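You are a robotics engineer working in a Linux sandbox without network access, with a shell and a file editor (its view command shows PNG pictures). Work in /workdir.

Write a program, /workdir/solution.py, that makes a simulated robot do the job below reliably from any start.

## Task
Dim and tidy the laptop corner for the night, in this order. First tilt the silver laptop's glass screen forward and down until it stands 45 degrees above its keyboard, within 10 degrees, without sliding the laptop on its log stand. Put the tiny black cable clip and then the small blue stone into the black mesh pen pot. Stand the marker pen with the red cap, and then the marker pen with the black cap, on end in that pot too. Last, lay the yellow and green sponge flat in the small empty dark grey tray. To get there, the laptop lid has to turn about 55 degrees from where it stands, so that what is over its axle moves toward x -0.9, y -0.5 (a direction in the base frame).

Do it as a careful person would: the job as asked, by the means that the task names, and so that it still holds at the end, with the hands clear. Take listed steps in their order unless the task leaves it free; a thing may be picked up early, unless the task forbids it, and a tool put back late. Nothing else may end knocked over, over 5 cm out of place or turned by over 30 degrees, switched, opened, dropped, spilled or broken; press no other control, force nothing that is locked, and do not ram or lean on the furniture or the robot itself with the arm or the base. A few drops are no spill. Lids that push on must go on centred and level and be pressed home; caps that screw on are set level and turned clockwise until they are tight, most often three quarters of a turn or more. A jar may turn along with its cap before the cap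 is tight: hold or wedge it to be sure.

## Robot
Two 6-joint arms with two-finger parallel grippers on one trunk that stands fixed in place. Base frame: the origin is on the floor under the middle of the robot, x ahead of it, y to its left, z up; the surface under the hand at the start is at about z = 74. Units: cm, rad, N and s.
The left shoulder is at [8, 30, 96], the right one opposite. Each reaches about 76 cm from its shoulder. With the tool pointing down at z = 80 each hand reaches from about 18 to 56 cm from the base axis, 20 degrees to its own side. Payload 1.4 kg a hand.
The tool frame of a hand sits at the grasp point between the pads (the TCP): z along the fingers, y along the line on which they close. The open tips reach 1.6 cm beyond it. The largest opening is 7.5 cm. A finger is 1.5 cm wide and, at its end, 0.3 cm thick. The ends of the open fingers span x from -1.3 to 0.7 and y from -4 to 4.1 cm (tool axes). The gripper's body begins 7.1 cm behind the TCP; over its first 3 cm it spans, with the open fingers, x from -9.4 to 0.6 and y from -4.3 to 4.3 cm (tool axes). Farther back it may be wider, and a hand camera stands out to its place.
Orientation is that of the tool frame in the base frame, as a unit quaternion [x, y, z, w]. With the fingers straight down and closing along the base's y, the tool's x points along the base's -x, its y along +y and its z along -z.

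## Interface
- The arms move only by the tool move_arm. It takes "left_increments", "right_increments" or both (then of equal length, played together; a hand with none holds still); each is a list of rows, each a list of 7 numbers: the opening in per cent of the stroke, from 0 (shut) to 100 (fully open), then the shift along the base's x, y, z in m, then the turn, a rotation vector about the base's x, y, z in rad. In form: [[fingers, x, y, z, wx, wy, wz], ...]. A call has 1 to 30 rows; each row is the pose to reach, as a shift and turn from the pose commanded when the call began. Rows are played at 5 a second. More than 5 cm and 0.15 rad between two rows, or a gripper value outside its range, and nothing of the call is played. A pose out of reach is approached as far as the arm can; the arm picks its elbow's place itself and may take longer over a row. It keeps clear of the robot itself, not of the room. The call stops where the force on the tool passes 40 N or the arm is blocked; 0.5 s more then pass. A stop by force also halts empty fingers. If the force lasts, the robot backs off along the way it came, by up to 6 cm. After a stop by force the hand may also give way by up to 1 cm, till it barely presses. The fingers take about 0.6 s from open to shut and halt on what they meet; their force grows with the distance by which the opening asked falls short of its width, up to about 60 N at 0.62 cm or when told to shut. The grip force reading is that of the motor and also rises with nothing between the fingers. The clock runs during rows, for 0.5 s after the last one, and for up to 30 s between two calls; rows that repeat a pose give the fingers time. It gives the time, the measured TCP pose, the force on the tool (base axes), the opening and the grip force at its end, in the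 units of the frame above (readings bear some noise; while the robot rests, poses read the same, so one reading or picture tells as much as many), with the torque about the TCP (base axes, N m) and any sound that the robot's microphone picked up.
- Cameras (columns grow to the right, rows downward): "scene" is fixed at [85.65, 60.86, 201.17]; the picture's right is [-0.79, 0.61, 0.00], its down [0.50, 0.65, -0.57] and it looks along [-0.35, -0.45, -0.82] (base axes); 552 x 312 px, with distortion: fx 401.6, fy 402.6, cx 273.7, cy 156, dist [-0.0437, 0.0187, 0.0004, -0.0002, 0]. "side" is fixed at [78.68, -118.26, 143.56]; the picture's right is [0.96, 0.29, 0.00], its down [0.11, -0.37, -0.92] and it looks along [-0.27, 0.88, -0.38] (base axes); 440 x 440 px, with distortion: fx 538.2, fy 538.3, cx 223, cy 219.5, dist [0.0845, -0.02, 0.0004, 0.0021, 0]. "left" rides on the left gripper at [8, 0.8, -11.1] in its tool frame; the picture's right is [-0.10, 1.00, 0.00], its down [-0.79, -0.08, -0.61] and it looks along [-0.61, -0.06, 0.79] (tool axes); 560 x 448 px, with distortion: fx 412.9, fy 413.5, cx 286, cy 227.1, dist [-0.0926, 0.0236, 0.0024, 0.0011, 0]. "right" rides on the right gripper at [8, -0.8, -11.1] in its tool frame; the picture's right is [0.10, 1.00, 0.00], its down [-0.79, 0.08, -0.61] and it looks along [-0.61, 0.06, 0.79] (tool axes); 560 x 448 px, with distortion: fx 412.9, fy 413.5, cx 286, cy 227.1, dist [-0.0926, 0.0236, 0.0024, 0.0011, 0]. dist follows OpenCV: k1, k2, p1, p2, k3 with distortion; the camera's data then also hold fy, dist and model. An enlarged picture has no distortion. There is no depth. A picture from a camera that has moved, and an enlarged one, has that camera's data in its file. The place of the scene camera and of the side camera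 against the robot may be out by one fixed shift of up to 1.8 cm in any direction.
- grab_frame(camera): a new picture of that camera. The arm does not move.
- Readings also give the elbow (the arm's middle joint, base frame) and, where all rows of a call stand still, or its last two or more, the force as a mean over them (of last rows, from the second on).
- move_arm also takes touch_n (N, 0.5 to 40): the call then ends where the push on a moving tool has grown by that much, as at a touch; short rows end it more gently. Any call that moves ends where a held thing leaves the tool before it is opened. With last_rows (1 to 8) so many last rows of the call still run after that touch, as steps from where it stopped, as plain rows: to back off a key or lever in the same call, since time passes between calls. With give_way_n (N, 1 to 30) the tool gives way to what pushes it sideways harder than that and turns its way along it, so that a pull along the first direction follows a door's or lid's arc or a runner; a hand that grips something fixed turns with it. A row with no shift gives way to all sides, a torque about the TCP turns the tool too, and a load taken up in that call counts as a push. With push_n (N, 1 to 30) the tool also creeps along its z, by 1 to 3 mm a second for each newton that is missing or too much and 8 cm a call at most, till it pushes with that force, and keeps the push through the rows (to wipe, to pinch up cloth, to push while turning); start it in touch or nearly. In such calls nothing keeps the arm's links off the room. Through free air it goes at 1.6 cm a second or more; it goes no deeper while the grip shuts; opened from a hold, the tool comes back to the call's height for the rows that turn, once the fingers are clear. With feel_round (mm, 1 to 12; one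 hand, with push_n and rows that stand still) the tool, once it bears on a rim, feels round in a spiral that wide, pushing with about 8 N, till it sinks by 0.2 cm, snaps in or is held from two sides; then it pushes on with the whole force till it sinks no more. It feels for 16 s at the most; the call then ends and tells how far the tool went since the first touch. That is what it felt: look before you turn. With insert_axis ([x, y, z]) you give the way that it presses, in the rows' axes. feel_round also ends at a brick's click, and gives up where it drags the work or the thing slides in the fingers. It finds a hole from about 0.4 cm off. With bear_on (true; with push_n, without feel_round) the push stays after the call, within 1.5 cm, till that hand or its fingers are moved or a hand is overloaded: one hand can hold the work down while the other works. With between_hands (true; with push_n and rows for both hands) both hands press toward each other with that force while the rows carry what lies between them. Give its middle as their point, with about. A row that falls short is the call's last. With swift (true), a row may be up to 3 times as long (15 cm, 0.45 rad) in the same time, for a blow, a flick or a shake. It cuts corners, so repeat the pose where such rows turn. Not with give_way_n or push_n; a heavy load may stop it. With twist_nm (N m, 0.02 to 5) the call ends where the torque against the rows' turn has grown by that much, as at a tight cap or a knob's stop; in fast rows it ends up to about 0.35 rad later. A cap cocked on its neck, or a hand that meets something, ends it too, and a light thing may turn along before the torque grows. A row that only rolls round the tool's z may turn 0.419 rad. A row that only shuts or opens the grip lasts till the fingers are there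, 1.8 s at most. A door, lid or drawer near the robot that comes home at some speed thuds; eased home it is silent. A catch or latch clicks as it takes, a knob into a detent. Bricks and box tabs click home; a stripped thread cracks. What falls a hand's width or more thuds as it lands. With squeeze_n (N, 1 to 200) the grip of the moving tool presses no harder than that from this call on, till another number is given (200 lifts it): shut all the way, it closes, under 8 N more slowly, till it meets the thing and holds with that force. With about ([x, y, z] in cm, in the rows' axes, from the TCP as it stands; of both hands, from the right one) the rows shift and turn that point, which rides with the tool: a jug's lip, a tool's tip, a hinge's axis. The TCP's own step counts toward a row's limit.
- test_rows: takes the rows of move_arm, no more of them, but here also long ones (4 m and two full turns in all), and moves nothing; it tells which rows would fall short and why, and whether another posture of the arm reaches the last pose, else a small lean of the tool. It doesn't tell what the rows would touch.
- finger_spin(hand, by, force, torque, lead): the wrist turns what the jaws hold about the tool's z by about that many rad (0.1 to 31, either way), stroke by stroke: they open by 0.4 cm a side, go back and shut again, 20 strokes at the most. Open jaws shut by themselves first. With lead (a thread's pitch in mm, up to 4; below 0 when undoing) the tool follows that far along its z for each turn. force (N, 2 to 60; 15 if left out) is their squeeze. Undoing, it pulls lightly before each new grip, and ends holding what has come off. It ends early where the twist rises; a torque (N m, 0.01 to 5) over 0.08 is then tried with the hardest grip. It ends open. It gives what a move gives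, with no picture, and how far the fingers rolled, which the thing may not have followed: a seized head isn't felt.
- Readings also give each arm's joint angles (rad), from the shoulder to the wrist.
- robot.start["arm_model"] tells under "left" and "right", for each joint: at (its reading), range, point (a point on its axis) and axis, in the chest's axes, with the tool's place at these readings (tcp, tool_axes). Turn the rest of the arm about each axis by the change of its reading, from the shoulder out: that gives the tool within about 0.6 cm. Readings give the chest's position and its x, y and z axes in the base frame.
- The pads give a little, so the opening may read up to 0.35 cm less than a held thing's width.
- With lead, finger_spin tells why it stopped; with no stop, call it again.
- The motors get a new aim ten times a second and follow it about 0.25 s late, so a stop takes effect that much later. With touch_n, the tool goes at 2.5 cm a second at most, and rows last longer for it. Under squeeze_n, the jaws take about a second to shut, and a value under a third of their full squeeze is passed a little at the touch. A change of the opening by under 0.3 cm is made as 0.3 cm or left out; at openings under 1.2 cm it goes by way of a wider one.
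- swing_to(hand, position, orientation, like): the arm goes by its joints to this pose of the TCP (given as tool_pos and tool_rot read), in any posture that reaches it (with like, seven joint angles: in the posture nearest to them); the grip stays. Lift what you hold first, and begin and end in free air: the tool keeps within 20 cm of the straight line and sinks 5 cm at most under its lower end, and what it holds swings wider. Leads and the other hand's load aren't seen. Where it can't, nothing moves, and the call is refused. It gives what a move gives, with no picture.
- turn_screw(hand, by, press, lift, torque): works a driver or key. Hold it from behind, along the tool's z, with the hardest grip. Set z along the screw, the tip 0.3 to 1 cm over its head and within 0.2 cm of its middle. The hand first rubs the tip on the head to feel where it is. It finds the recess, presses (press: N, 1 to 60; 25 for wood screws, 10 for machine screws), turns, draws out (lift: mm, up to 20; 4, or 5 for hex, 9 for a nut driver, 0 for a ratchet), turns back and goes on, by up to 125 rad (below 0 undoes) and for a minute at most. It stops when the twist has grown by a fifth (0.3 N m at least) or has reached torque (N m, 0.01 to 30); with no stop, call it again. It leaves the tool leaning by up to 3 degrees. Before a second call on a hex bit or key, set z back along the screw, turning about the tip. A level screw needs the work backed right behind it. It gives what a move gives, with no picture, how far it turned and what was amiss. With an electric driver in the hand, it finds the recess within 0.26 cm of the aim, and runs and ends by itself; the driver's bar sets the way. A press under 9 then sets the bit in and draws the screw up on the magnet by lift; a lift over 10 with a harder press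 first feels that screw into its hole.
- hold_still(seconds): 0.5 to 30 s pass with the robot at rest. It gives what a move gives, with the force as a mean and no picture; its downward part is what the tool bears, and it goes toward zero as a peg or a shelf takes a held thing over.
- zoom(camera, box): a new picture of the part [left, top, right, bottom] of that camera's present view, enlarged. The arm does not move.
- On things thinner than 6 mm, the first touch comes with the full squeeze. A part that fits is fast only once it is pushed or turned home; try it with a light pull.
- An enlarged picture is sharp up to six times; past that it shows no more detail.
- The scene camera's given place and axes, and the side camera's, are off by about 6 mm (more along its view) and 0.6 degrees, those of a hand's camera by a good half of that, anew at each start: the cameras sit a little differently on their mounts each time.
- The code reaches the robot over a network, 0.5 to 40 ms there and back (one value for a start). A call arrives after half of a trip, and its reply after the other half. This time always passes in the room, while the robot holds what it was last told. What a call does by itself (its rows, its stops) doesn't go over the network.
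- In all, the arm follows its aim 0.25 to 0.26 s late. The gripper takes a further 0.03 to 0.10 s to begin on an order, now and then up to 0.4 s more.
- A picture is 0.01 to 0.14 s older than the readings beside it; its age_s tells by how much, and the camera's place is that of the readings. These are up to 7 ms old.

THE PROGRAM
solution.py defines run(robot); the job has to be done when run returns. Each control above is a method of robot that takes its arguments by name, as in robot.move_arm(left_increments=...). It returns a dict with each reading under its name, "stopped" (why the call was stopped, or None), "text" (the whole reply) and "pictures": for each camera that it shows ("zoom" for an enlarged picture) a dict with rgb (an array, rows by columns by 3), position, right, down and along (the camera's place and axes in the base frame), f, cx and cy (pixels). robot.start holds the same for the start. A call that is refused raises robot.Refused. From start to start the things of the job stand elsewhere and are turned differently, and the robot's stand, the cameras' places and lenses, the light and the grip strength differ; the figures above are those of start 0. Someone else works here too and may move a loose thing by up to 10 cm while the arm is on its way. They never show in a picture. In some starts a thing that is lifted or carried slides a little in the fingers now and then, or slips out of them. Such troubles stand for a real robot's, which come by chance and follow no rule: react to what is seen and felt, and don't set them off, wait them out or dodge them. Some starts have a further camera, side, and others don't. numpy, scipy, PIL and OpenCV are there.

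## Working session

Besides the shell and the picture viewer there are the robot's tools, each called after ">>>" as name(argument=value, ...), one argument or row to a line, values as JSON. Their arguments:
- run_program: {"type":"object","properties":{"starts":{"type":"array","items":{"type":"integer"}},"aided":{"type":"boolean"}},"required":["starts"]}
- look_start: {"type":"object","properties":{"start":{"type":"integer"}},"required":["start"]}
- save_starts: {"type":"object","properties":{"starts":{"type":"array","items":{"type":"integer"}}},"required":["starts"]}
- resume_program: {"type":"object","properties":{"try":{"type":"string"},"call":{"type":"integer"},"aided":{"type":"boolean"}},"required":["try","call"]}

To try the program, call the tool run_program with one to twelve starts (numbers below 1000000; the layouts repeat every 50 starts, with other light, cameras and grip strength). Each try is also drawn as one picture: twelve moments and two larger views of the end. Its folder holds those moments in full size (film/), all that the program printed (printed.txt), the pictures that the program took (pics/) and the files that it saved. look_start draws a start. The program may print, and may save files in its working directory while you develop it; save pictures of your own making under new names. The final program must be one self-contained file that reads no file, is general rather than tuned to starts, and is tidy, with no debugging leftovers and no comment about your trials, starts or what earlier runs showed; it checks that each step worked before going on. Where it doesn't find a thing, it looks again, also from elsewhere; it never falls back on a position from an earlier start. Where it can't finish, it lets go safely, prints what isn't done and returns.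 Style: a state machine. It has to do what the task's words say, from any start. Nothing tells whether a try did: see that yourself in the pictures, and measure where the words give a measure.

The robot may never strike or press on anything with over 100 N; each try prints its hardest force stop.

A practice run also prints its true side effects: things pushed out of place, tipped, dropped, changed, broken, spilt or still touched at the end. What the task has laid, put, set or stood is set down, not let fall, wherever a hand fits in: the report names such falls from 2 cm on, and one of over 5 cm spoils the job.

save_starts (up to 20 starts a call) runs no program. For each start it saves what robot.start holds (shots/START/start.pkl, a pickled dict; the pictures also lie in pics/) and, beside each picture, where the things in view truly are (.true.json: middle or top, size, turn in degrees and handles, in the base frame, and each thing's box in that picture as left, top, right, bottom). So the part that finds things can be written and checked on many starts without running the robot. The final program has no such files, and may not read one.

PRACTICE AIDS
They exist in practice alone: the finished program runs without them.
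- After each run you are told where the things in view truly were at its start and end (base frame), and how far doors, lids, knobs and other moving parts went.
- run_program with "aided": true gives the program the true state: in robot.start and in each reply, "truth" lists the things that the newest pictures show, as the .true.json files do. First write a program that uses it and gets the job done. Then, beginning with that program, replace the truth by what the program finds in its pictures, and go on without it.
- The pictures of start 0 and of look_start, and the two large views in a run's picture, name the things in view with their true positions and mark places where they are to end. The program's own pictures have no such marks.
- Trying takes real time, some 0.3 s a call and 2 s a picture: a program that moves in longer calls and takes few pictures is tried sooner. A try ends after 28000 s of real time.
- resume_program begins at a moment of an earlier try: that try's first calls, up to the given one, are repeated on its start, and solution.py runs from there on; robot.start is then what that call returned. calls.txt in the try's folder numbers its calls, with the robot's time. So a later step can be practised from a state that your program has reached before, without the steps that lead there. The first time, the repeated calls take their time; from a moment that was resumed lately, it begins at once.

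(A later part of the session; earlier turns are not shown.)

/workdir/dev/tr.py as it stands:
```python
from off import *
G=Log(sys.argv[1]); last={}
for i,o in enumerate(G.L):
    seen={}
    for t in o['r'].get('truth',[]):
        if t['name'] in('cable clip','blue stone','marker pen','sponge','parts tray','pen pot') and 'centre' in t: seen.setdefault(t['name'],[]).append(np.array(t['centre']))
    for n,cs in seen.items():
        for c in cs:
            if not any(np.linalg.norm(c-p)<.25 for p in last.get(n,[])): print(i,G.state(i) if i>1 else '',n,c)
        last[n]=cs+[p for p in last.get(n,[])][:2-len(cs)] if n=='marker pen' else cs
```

>>> run_program(
  starts=[305,307,308,310,312,354],
  aided=true,
)

```text
start 305: the program ran to its end; ended at 465 s after 177 calls; force stops 0; side effects: none; picture: runs/060_start305/film.png
truly, at the start (base frame, cm): laptop lid middle [59.0, 27.9, 95.8], turned to 100.1 degrees (shut 0.0, open 125.0); cable clip middle [28.3, -19.7, 75.1], turned 159.0 degrees; pen pot middle [57.0, -7.0, 78.9], turned -90.0 degrees; blue stone middle [40.1, -2.8, 75.2], turned 6.0 degrees; marker pen middle [40.3, -27.2, 74.9], turned -60.0 degrees; pen pot top [57.0, -7.0, 74.4], turned -90.0 degrees; marker pen middle [46.0, -10.0, 74.9], turned -90.0 degrees; sponge middle [37.1, -13.8, 75.6]; parts tray top [54.5, -27.8, 74.3], turned 5.0 degrees; laptop function key middle [40.8, 30.1, 84.2], slid to -0.0 (shut 0.0, open 0.2); laptop control key middle [39.7, 32.0, 84.2], slid to -0.0 (shut 0.0, open 0.2); laptop alt key middle [41.9, 28.2, 84.2], slid to -0.0 (shut 0.0, open 0.2); laptop shift key middle [42.1, 32.1, 84.2], slid to -0.0 (shut 0.0, open 0.2); laptop z key middle [43.8, 29.3, 84.2],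 slid to -0.0 (shut 0.0, open 0.2); laptop a key middle [44.6, 32.3, 84.2], slid to -0.0 (shut 0.0, open 0.2); laptop caps key middle [43.5, 34.2, 84.2], slid to -0.0 (shut 0.0, open 0.2)
truly, at the end (base frame, cm): laptop lid middle [50.5, 23.0, 92.8], turned to 46.1 degrees (shut 0.0, open 125.0); cable clip middle [55.1, -6.9, 75.5], turned 2.0 degrees; pen pot middle [57.5, -6.9, 78.9], turned -91.0 degrees; blue stone middle [57.8, -8.6, 75.8], turned -17.0 degrees; marker pen middle [59.2, -5.6, 81.1], turned 14.0 degrees; pen pot top [57.5, -6.9, 74.4], turned -91.0 degrees; marker pen middle [60.0, -7.2, 81.2], turned -62.0 degrees; sponge middle [54.8, -28.1, 76.0]; parts tray top [54.5, -27.8, 74.3], turned 5.0 degrees; laptop control key middle [39.7, 32.0, 84.2], slid to -0.0 (shut 0.0, open 0.2); laptop shift key middle [42.1, 32.1, 84.2], slid to -0.0 (shut 0.0, open 0.2); laptop function key middle [40.8, 30.1, 84.2], slid to -0.0 (shut 0.0, open 0.2); laptop alt key middle [41.9, 28.2, 84.2], slid to -0.0 (shut 0.0, open 0.2); laptop z key middle [43.8, 29.3, 84.2], slid to -0.0 (shut 0.0, open 0.2); computer mouse middle [41.5, -53.1, 76.1], turned -92.0 degrees; laptop s key middle [45.6, 30.4, 84.2], slid to -0.0 (shut 0.0, open 0.2)
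truly, parts that move: laptop lid turns from 0 (shut) to 125 (open) degrees: 100.1 at the start, 46.1 to 100.1 on the way, 46.1 at the end; laptop function key slides from 0 (shut) to 2 (open) mm: -0 at the start, -0 to -0 on the way, -0 at the end; laptop control key slides from 0 (shut) to 2 (open) mm: -0 at the start, -0 to -0 on the way, -0 at the end; laptop alt key slides from 0 (shut) to 2 (open) mm: -0 at the start, -0 to -0 on the way, -0 at the end; laptop shift key slides from 0 (shut) to 2 (open) mm: -0 at the start, -0 to -0 on the way, -0 at the end; laptop z key slides from 0 (shut) to 2 (open) mm: -0 at the start, -0 to -0 on the way, -0 at the end; laptop a key slides from 0 (shut) to 2 (open) mm: -0 at the start, -0 to -0 on the way, -0 at the end; laptop caps key slides from 0 (shut) to 2 (open) mm: -0 at the start, -0 to -0 on the way, -0 at the end
{'OPENBLAS_NUM_THREADS': '1', 'OMP_NUM_THREADS': '1'} 2
cpu 88 calls 178 MB 445

start 307: the program ran to its end; ended at 549 s after 208 calls; force stops 0; side effects: none; picture: runs/060_start307/film.png
truly, at the start (base frame, cm): laptop lid middle [59.0, 27.9, 95.8], turned to 100.1 degrees (shut 0.0, open 125.0); cable clip middle [37.5, -21.6, 75.1], turned -23.0 degrees; pen pot middle [56.2, -16.1, 78.9], turned 55.0 degrees; blue stone middle [32.2, -4.9, 75.2], turned 150.0 degrees; marker pen middle [31.5, -30.2, 74.9], turned -137.0 degrees; pen pot top [56.2, -16.1, 74.4], turned 55.0 degrees; marker pen middle [43.9, -8.2, 74.9], turned 90.0 degrees; sponge middle [35.6, -12.8, 75.6]; parts tray top [51.0, -30.4, 74.3], turned 101.0 degrees; laptop function key middle [40.8, 30.1, 84.2], slid to -0.0 (shut 0.0, open 0.2); laptop control key middle [39.7, 32.0, 84.2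], slid to -0.0 (shut 0.0, open 0.2); laptop alt key middle [41.9, 28.2, 84.2], slid to -0.0 (shut 0.0, open 0.2); laptop shift key middle [42.1, 32.1, 84.2], slid to -0.0 (shut 0.0, open 0.2); laptop z key middle [43.8, 29.3, 84.2], slid to -0.0 (shut 0.0, open 0.2); laptop a key middle [44.6, 32.3, 84.2], slid to -0.0 (shut 0.0, open 0.2); laptop x key middle [44.9, 27.4, 84.2], slid to -0.0 (shut 0.0, open 0.2)
truly, at the end (base frame, cm): laptop lid middle [50.6, 23.1, 92.9], turned to 46.8 degrees (shut 0.0, open 125.0); cable clip middle [55.4, -16.9, 75.2], turned 106.0 degrees; pen pot middle [57.7, -16.2, 78.9], turned 63.0 degrees; blue stone middle [59.6, -15.8, 75.6], turned -34.0 degrees; marker pen middle [56.3, -14.1, 81.2], turned -46.0 degrees; pen pot top [57.7, -16.2, 74.4], turned 63.0 degrees; marker pen middle [57.7, -17.5, 81.1], turned 10.0 degrees; sponge middle [50.7, -30.4, 76.0]; parts tray top [51.0, -30.4, 74.3], turned 100.0 degrees; laptop shift key middle [42.1, 32.1, 84.2], slid to -0.0 (shut 0.0, open 0.2); computer mouse middle [41.5, -53.1, 76.1], turned -92.0 degrees; computer mouse scroll wheel middle [44.2, -52.9, 76.7], turned to -0.0 degrees (shut 0.0, open 360.0); laptop two key middle [49.4, 32.5, 84.2], slid to -0.0 (shut 0.0, open 0.2); laptop d key middle [46.7, 28.5, 84.2], slid to -0.0 (shut 0.0, open 0.2); parts tray middle [51.0, -30.4, 74.8], turned 100.0 degrees; laptop e key middle [48.6, 29.5, 84.2], slid to -0.0 (shut 0.0, open 0.2)
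truly, parts that move: laptop lid turns from 0 (shut) to 125 (open) degrees: 100.1 at the start, 46.8 to 100.1 on the way, 46.8 at the end; laptop function key slides from 0 (shut) to 2 (open) mm: -0 at the start, -0 to -0 on the way, -0 at the end; laptop control key slides from 0 (shut) to 2 (open) mm: -0 at the start, -0 to -0 on the way, -0 at the end; laptop alt key slides from 0 (shut) to 2 (open) mm: -0 at the start, -0 to -0 on the way, -0 at the end; laptop shift key slides from 0 (shut) to 2 (open) mm: -0 at the start, -0 to -0 on the way, -0 at the end; laptop z key slides from 0 (shut) to 2 (open) mm: -0 at the start, -0 to -0 on the way, -0 at the end; laptop a key slides from 0 (shut) to 2 (open) mm: -0 at the start, -0 to -0 on the way, -0 at the end; laptop x key slides from 0 (shut) to 2 (open) mm: -0 at the start, -0 to -0 on the way, -0 at the end
{'OPENBLAS_NUM_THREADS': '1', 'OMP_NUM_THREADS': '1'} 2
cpu 99 calls 209 MB 445

start 308: the program ran to its end; ended at 439 s after 178 calls; force stops 0; side effects: none; picture: runs/060_start308/film.png
truly, at the start (base frame, cm): laptop lid middle [59.3, 33.1, 95.8], turned to 102.0 degrees (shut 0.0, open 125.0); cable clip middle [33.1, -19.3, 75.1], turned -40.0 degrees; pen pot middle [57.0, -2.0, 78.9], turned -90.0 degrees; blue stone middle [27.9, -1.0, 75.2], turned 149.0 degrees; marker pen middle [41.0, -20.1, 74.9], turned -71.0 degrees; pen pot top [57.0, -2.0, 74.4], turned -90.0 degrees; marker pen middle [47.5, -4.2, 74.9], turned -83.0 degrees; sponge middle [36.6, -8.0, 75.6]; parts tray top [53.5, -24.5, 74.3], turned 179.0 degrees; laptop caps key middle [43.5, 39.2, 84.2], slid to -0.0 (shut 0.0, open 0.2); laptop control key middle [39.7, 37.0, 84.2], slid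 to -0.0 (shut 0.0, open 0.2); laptop tab key middle [45.3, 40.2, 84.2], slid to -0.0 (shut 0.0, open 0.2); laptop shift key middle [42.1, 37.1, 84.2], slid to -0.0 (shut 0.0, open 0.2); laptop escape key middle [47.2, 41.3, 84.2], slid to -0.0 (shut 0.0, open 0.2); laptop a key middle [44.6, 37.3, 84.2], slid to -0.0 (shut 0.0, open 0.2); laptop function key middle [40.8, 35.1, 84.2], slid to -0.0 (shut 0.0, open 0.2)
truly, at the end (base frame, cm): laptop lid middle [50.2, 27.9, 92.5], turned to 43.4 degrees (shut 0.0, open 125.0); cable clip middle [58.8, -2.6, 75.5], turned -26.0 degrees; pen pot middle [56.9, -1.8, 78.9], turned -89.0 degrees; blue stone middle [55.0, -2.2, 75.8], turned -79.0 degrees; marker pen middle [57.7, 0.2, 81.2], turned 82.0 degrees; pen pot top [56.9, -1.8, 74.4], turned -89.0 degrees; marker pen middle [57.4, -3.9, 81.1], turned 31.0 degrees; sponge middle [53.4, -24.6, 76.0]; parts tray top [53.5, -24.5, 74.3], turned 179.0 degrees; laptop shift key middle [42.1, 37.1, 84.2], slid to -0.0 (shut 0.0, open 0.2); computer mouse middle [41.5, -48.1, 76.1], turned -92.0 degrees; computer mouse scroll wheel middle [44.2, -47.9, 76.7], turned to -0.0 degrees (shut 0.0, open 360.0); laptop space key middle [45.7, 26.6, 84.2], slid to -0.0 (shut 0.0, open 0.2); charging pad middle [51.2, -40.0, 74.5], turned -90.0 degrees; laptop middle [47.9, 24.5, 83.5], turned -60.0 degrees; log laptop stand middle [47.1, 24.9, 78.4], turned -60.0 degrees
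truly, parts that move: laptop lid turns from 0 (shut) to 125 (open) degrees: 102 at the start, 43.4 to 102 on the way, 43.4 at the end; laptop caps key slides from 0 (shut) to 2 (open) mm: -0 at the start, -0 to -0 on the way, -0 at the end; laptop control key slides from 0 (shut) to 2 (open) mm: -0 at the start, -0 to -0 on the way, -0 at the end; laptop tab key slides from 0 (shut) to 2 (open) mm: -0 at the start, -0 to -0 on the way, -0 at the end; laptop shift key slides from 0 (shut) to 2 (open) mm: -0 at the start, -0 to -0 on the way, -0 at the end; laptop escape key slides from 0 (shut) to 2 (open) mm: -0 at the start, -0 to -0 on the way, -0 at the end; laptop a key slides from 0 (shut) to 2 (open) mm: -0 at the start, -0 to -0 on the way, -0 at the end; laptop function key slides from 0 (shut) to 2 (open) mm: -0 at the start, -0 to -0 on the way, -0 at the end
{'OPENBLAS_NUM_THREADS': '1', 'OMP_NUM_THREADS': '1'} 2
cpu 80 calls 179 MB 443

start 310: the program ran to its end; ended at 554 s after 210 calls; force stops 0; side effects: none; picture: runs/060_start310/film.png
truly, at the start (base frame, cm): laptop lid middle [54.0, 27.9, 95.8], turned to 100.1 degrees (shut 0.0, open 125.0); cable clip middle [31.3, -25.9, 75.1], turned 78.0 degrees; pen pot middle [52.0, -7.0, 78.9], turned -90.0 degrees; blue stone middle [33.2, -5.6, 75.2], turned 67.0 degrees; marker pen middle [36.9, -30.3, 74.9], turned -84.0 degrees; pen pot top [52.0, -7.0, 74.4], turned -90.0 degrees; marker pen middle [40.5, -11.8, 74.9], turned 62.0 degrees; sponge middle [29.2, -15.6, 75.6]; parts tray top [48.2, -28.5, 74.3], turned 95.0 degrees; laptop control key middle [34.7, 32.0, 84.2], slid to -0.0 (shut 0.0, open 0.2); laptop function key middle [35.8, 30.1, 84.2],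 slid to -0.0 (shut 0.0, open 0.2); laptop alt key middle [36.9, 28.2, 84.2], slid to -0.0 (shut 0.0, open 0.2); laptop shift key middle [37.1, 32.1, 84.2], slid to -0.0 (shut 0.0, open 0.2); laptop z key middle [38.8, 29.3, 84.2], slid to -0.0 (shut 0.0, open 0.2); laptop caps key middle [38.5, 34.2, 84.2], slid to -0.0 (shut 0.0, open 0.2); laptop a key middle [39.6, 32.3, 84.2], slid to -0.0 (shut 0.0, open 0.2)
truly, at the end (base frame, cm): laptop lid middle [45.2, 22.9, 92.5], turned to 43.7 degrees (shut 0.0, open 125.0); cable clip middle [49.8, -8.0, 75.5], turned -159.0 degrees; pen pot middle [51.5, -6.8, 78.9], turned -89.0 degrees; blue stone middle [51.5, -4.7, 75.6], turned 21.0 degrees; marker pen middle [52.5, -7.2, 81.1], turned 21.0 degrees; pen pot top [51.5, -6.8, 74.4], turned -89.0 degrees; marker pen middle [49.6, -6.1, 81.1], turned -17.0 degrees; sponge middle [48.0, -28.1, 76.0]; parts tray top [48.2, -28.5, 74.3], turned 95.0 degrees; laptop shift key middle [37.1, 32.1, 84.2], slid to -0.0 (shut 0.0, open 0.2); computer mouse middle [36.5, -53.1, 76.1], turned -92.0 degrees; computer mouse scroll wheel middle [39.2, -52.9, 76.7], turned to -0.0 degrees (shut 0.0, open 360.0); charging pad middle [46.2, -45.0, 74.5], turned -90.0 degrees; parts tray middle [48.2, -28.5, 74.8], turned 95.0 degrees; laptop space key middle [40.7, 21.6, 84.2], slid to -0.0 (shut 0.0, open 0.2); laptop middle [42.9, 19.5, 83.5], turned -60.0 degrees
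truly, parts that move: laptop lid turns from 0 (shut) to 125 (open) degrees: 100.1 at the start, 43.7 to 100.1 on the way, 43.7 at the end; laptop control key slides from 0 (shut) to 2 (open) mm: -0 at the start, -0 to -0 on the way, -0 at the end; laptop function key slides from 0 (shut) to 2 (open) mm: -0 at the start, -0 to -0 on the way, -0 at the end; laptop alt key slides from 0 (shut) to 2 (open) mm: -0 at the start, -0 to -0 on the way, -0 at the end; laptop shift key slides from 0 (shut) to 2 (open) mm: -0 at the start, -0 to -0 on the way, -0 at the end; laptop z key slides from 0 (shut) to 2 (open) mm: -0 at the start, -0 to -0 on the way, -0 at the end; laptop caps key slides from 0 (shut) to 2 (open) mm: -0 at the start, -0 to -0 on the way, -0 at the end; laptop a key slides from 0 (shut) to 2 (open) mm: -0 at the start, -0 to -0 on the way, -0 at the end
{'OPENBLAS_NUM_THREADS': '1', 'OMP_NUM_THREADS': '1'} 2
Setback in GRASP: the fingers missed the blue stone
Setback in APPROACH: the blue stone is not where it was
cpu 111 calls 211 MB 458

start 312: the program ran to its end; ended at 551 s after 202 calls; force stops 0; side effects: marker on the floor; picture: runs/060_start312/film.png
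truly, at the start (base frame, cm): laptop lid middle [64.0, 27.9, 95.8], turned to 100.1 degrees (shut 0.0, open 125.0); cable clip middle [42.0, -32.0, 75.1], turned -32.0 degrees; pen pot middle [62.0, -7.0, 78.9], turned -90.0 degrees; blue stone middle [45.4, -15.0, 75.2], turned 16.0 degrees; marker pen middle [48.0, -32.4, 74.9], turned 101.0 degrees; pen pot top [62.0, -7.0, 74.4], turned -90.0 degrees; marker pen middle [59.0, -15.7, 74.9], turned -176.0 degrees; sponge middle [36.7, -23.3, 75.6]; parts tray top [59.8, -26.4, 74.3], turned 88.0 degrees; laptop control key middle [44.7, 32.0, 84.2], slid to -0.0 (shut 0.0, open 0.2); laptop function key middle [45.8, 30.1, 84.2], slid to -0.0 (shut 0.0, open 0.2); laptop alt key middle [46.9, 28.2, 84.2], slid to -0.0 (shut 0.0, open 0.2); laptop shift key middle [47.1, 32.1, 84.2], slid to -0.0 (shut 0.0, open 0.2); laptop z key middle [48.8, 29.3, 84.2], slid to -0.0 (shut 0.0, open 0.2); laptop caps key middle [48.5, 34.2, 84.2], slid to -0.0 (shut 0.0, open 0.2); laptop a key middle [49.6, 32.3, 84.2], slid to -0.0 (shut 0.0, open 0.2)
truly, at the end (base frame, cm): laptop lid middle [55.0, 22.8, 92.2], turned to 41.9 degrees (shut 0.0, open 125.0); cable clip middle [60.1, -8.8, 75.2], turned 128.0 degrees; pen pot middle [61.9, -7.3, 78.9], turned -90.0 degrees; blue stone middle [62.1, -9.0, 75.8], turned -43.0 degrees; marker pen middle [63.2, -5.4, 81.2], turned 61.0 degrees; pen pot top [61.9, -7.3, 74.4], turned -90.0 degrees; marker pen middle [54.8, -45.7, 0.8], turned -8.0 degrees; sponge middle [36.7, -23.3, 75.6]; parts tray top [59.8, -26.4, 74.3], turned 88.0 degrees; laptop shift key middle [47.1, 32.1, 84.2], slid to -0.0 (shut 0.0, open 0.2); computer mouse middle [46.5, -53.1, 76.1],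 turned -92.0 degrees; computer mouse scroll wheel middle [49.2, -52.9, 76.7], turned to -0.0 degrees (shut 0.0, open 360.0); charging pad middle [56.2, -45.0, 74.5], turned -90.0 degrees; laptop space key middle [50.7, 21.6, 84.2], slid to -0.0 (shut 0.0, open 0.2); parts tray middle [59.8, -26.4, 74.8], turned 88.0 degrees; laptop middle [52.9, 19.5, 83.5], turned -60.0 degrees
truly, parts that move: laptop lid turns from 0 (shut) to 125 (open) degrees: 100.1 at the start, 41.9 to 100.1 on the way, 41.9 at the end; laptop control key slides from 0 (shut) to 2 (open) mm: -0 at the start, -0 to -0 on the way, -0 at the end; laptop function key slides from 0 (shut) to 2 (open) mm: -0 at the start, -0 to -0 on the way, -0 at the end; laptop alt key slides from 0 (shut) to 2 (open) mm: -0 at the start, -0 to -0 on the way, -0 at the end; laptop shift key slides from 0 (shut) to 2 (open) mm: -0 at the start, -0 to -0 on the way, -0 at the end; laptop z key slides from 0 (shut) to 2 (open) mm: -0 at the start, -0 to -0 on the way, -0 at the end; laptop caps key slides from 0 (shut) to 2 (open) mm: -0 at the start, -0 to -0 on the way, -0 at the end; laptop a key slides from 0 (shut) to 2 (open) mm: -0 at the start, -0 to -0 on the way, -0 at the end
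{'OPENBLAS_NUM_THREADS': '1', 'OMP_NUM_THREADS': '1'} 2
Setback in APPROACH: a pose is out of reach
Setback in APPROACH: the marker with the black cap is not where it was
Setback in SEARCH: not to be found: marker with the black cap
Setback in SEARCH: not to be found: marker with the black cap
[200 t539] finish Not done: stand the marker with the black cap in the pot.
Not done: lay the sponge in the tray.
cpu 148 calls 203 MB 506

start 354: the program ran to its end; ended at 565 s after 222 calls; force stops 0; side effects: none; picture: runs/060_start354/film.png
truly, at the start (base frame, cm): laptop lid middle [59.0, 27.9, 95.8], turned to 100.1 degrees (shut 0.0, open 125.0); cable clip middle [34.2, -19.5, 75.1], turned -96.0 degrees; pen pot middle [55.4, -9.0, 78.9], turned 78.0 degrees; blue stone middle [42.9, -8.3, 75.2], turned 22.0 degrees; marker pen middle [35.6, -30.4, 74.9], turned 143.0 degrees; pen pot top [55.4, -9.0, 74.4], turned 78.0 degrees; marker pen middle [47.6, -15.3, 74.9], turned 88.0 degrees; sponge middle [31.6, -10.1, 75.6]; parts tray top [56.0, -22.0, 74.3], turned -90.0 degrees; laptop function key middle [40.8, 30.1, 84.2], slid to -0.0 (shut 0.0, open 0.2); laptop control key middle [39.7, 32.0, 84.2], slid to -0.0 (shut 0.0, open 0.2); laptop alt key middle [41.9, 28.2, 84.2], slid to -0.0 (shut 0.0, open 0.2); laptop shift key middle [42.1, 32.1, 84.2], slid to -0.0 (shut 0.0, open 0.2); laptop z key middle [43.8, 29.3, 84.2], slid to -0.0 (shut 0.0, open 0.2); laptop a key middle [44.6, 32.3, 84.2], slid to -0.0 (shut 0.0, open 0.2); laptop caps key middle [43.5, 34.2, 84.2], slid to -0.0 (shut 0.0, open 0.2)
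truly, at the end (base frame, cm): laptop lid middle [50.7, 23.1, 93.0], turned to 47.2 degrees (shut 0.0, open 125.0); cable clip middle [54.3, -7.7, 75.5], turned 93.0 degrees; pen pot middle [55.7, -9.2, 78.9], turned 79.0 degrees; blue stone middle [56.7, -10.6, 75.8], turned -152.0 degrees; marker pen middle [57.1, -7.3, 81.1], turned -140.0 degrees; pen pot top [55.7, -9.2, 74.4], turned 79.0 degrees; marker pen middle [53.9, -9.6, 81.1], turned 18.0 degrees; sponge middle [55.7, -22.1, 76.0]; parts tray top [56.0, -22.0, 74.3], turned -90.0 degrees; laptop shift key middle [42.1, 32.1, 84.2], slid to -0.0 (shut 0.0, open 0.2); computer mouse middle [41.5, -53.1, 76.1], turned -92.0 degrees; computer mouse scroll wheel middle [44.2, -52.9, 76.7], turned to -0.0 degrees (shut 0.0, open 360.0); charging pad middle [51.2, -45.0, 74.5], turned -90.0 degrees; laptop space key middle [45.7, 21.6, 84.2], slid to -0.0 (shut 0.0, open 0.2); laptop b key middle [48.2, 21.7, 84.2], slid to -0.0 (shut 0.0, open 0.2); laptop middle [47.9, 19.5, 83.5], turned -60.0 degrees
truly, parts that move: laptop lid turns from 0 (shut) to 125 (open) degrees: 100.1 at the start, 47.2 to 100.1 on the way, 47.2 at the end; laptop function key slides from 0 (shut) to 2 (open) mm: -0 at the start, -0 to -0 on the way, -0 at the end; laptop control key slides from 0 (shut) to 2 (open) mm: -0 at the start, -0 to -0 on the way, -0 at the end; laptop alt key slides from 0 (shut) to 2 (open) mm: -0 at the start, -0 to -0 on the way, -0 at the end; laptop shift key slides from 0 (shut) to 2 (open) mm: -0 at the start, -0 to -0 on the way, -0 at the end; laptop z key slides from 0 (shut) to 2 (open) mm: -0 at the start, -0 to -0 on the way, -0 at the end; laptop a key slides from 0 (shut) to 2 (open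) mm: -0 at the start, -0 to -0 on the way, -0 at the end; laptop caps key slides from 0 (shut) to 2 (open) mm: -0 at the start, -0 to -0 on the way, -0 at the end
{'OPENBLAS_NUM_THREADS': '1', 'OMP_NUM_THREADS': '1'} 2
Setback in APPROACH: the marker with the red cap is not where it was
cpu 99 calls 223 MB 507
```

```bash
cd /workdir; cut -c1-200 runs/060_start312/trace.txt | tail -60; cd dev && python3 tr.py 060_start312 | tail -40
```

```text
[0 t0] survey [17 t28] find_lid [27 t56] tilt_lid [37 t56] check_lid The screen stands at 42 degrees.
Done: tilt the laptop's screen to 45 degrees.
[39 t107] approach Setback in APPROACH: a pose is out of reach
[42 t119] recover [42 t119] approach [46 t127] grasp [51 t139] aim [54 t148] put_in [62 t166] check_pot lying [ 1. -1.] [-1.75  0.  ] [0.41 1.99] Done: put the cable clip into the pot.
[66 t173] approach [70 t182] grasp [75 t193] aim [77 t197] put_in [85 t214] check_pot lying [ 1.  -1.5] [-1.75 -1.25] [3.14 2.28] Done: put the blue stone into the pot.
[89 t222] approach [93 t240] grasp [98 t252] aim lying [ 1.  -1.5] [-1.5 -1.5] [3.47 2.37] [102 t261] offer align 0.86 [ 1.59 -1.39 -1.2 ]
pot 0.83 [-0.33 -0.1   0.  ] held 0.79 [-0.29 -0.02  0.37 -0.02 -0.01]
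[106 t270] stand short -0.08 spot [1.4  2.42 0.4 ] score 7.6
ends [ 0.48  1.1   0.52  1.32  2.47 13.86]
[119 t303] check_pot lying [ 0.75 -1.75] [-2.   -1.25] [2.68 1.9 ] standing red 0.78 [ 0.74  1.25  0.8   2.07  2.71 13.28]
Done: stand the marker with the red cap in the pot.
[123 t317] approach [127 t326] grasp [135 t342] aim [135 t342] set_down [142 t361] approach Setback in APPROACH: the marker with the black cap is not where it was
[144 t368] recover [144 t368] search propped 0.41 0.43 [ 63.08 -36.96  75.89   5.37   0.17]
propped 0.41 0.0 [ 38.9  -19.01  76.59   2.01  -0.01]
propped 0.49 0.36 [ 61.78 -33.9   74.98   1.58   0.05]
propped 0.41 0.0 [ 38.89 -19.01  76.59   2.01  -0.01]
propped 0.52 0.29 [ 62.02 -34.07  75.01   1.39  -0.13]
propped 0.41 0.0 [ 38.89 -19.    76.59   2.01  -0.01]
propped 0.52 0.32 [ 62.09 -34.07  74.89   1.42  -0.13]
propped 0.41 0.0 [ 38.89 -18.99  76.59   2.01  -0.01]
propped 0.52 0.33 [ 62.1  -34.07  74.89   1.42  -0.13]
propped 0.37 0.0 [ 38.55 -18.72  76.91   2.05   0.06]
Setback in SEARCH: not to be found: marker with the black cap
[172 t453] recover [172 t453] search propped 0.5 0.29 [ 61.34 -34.1   75.28   1.5    0.01]
propped 0.37 0.0 [ 39.19 -19.87  76.81   2.01   0.03]
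propped 0.5 0.41 [ 61.71 -34.44  74.88   1.4   -0.08]
propped 0.42 0.0 [ 38.25 -18.25  76.97   2.08   0.1 ]
propped 0.51 0.3 [ 61.94 -34.21  74.94   1.39  -0.13]
propped 0.42 0.0 [ 38.25 -18.25  76.97   2.08   0.1 ]
propped 0.51 0.31 [ 61.93 -34.21  74.93   1.39  -0.13]
propped 0.42 0.0 [ 38.23 -18.22  76.97   2.08   0.1 ]
propped 0.51 0.31 [ 61.94 -34.21  74.93   1.39  -0.13]
propped 0.38 0.0 [ 38.36 -18.38  76.89   2.07   0.07]
Setback in SEARCH: not to be found: marker with the black cap
[200 t539] finish Not done: stand the marker with the black cap in the pot.
Not done: lay the sponge in the tray.
51 grasp cable clip [ 41.9 -31.9  81.1]
52 aim cable clip [ 59.4 -19.2  88.6]
53 aim cable clip [ 59.5 -18.2  88.5]
55 put_in cable clip [63.5 -6.1 87.6]
57 put_in cable clip [63.1 -6.2 85.7]
58 put_in cable clip [63.4 -6.2 85. ]
59 put_in cable clip [63.2 -6.3 82.1]
60 put_in cable clip [61.6 -7.4 75.2]
75 grasp blue stone [ 45.4 -15.1  81.1]
76 aim blue stone [ 60.3 -17.9  89.1]
78 put_in blue stone [62.8 -6.8 87.3]
80 put_in blue stone [62.5 -6.9 85.9]
81 put_in blue stone [62.7 -6.8 85. ]
82 put_in blue stone [62.4 -6.8 82.8]
83 put_in cable clip [60.6 -8.2 75.2]
83 put_in blue stone [62.5 -8.5 75.8]
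98 grasp marker pen [ 47.8 -32.4  80.6]
99 aim marker pen [ 56.5 -19.4  86.3]
101 aim marker pen [42.6 -2.5 88.8]
103 offer marker pen [62.2 -7.3 95.5]
104 offer marker pen [61.8 -7.5 93. ]
107 stand marker pen [61.8 -7.6 92.5]
108 stand marker pen [61.7 -7.5 91.3]
109 stand marker pen [61.9 -7.7 89.4]
110 stand marker pen [62.6 -6.6 86.9]
111 stand marker pen [63.  -5.8 84.5]
112 stand marker pen [62.9 -5.7 82.5]
113 stand marker pen [63.  -5.7 81.2]
114 stand cable clip [60.1 -8.8 75.2]
114 stand pen pot [61.9 -7.3 78.9]
114 stand blue stone [62.1 -9.  75.8]
114 stand marker pen [62.8 -6.1 81.5]
115 stand marker pen [63.4 -5.7 81.9]
116 stand marker pen [63.1 -5.4 81.3]
135 grasp marker pen [ 57.8 -15.9  80.2]
136 set_down marker pen [ 31.1 -31.9  82. ]
137 set_down marker pen [ 30.9 -31.9  78.3]
138 set_down marker pen [ 31.1 -31.8  76.6]
139 set_down marker pen [ 31.4 -31.9  75.2]
141 set_down marker pen [ 54.8 -45.8   0.8]
```

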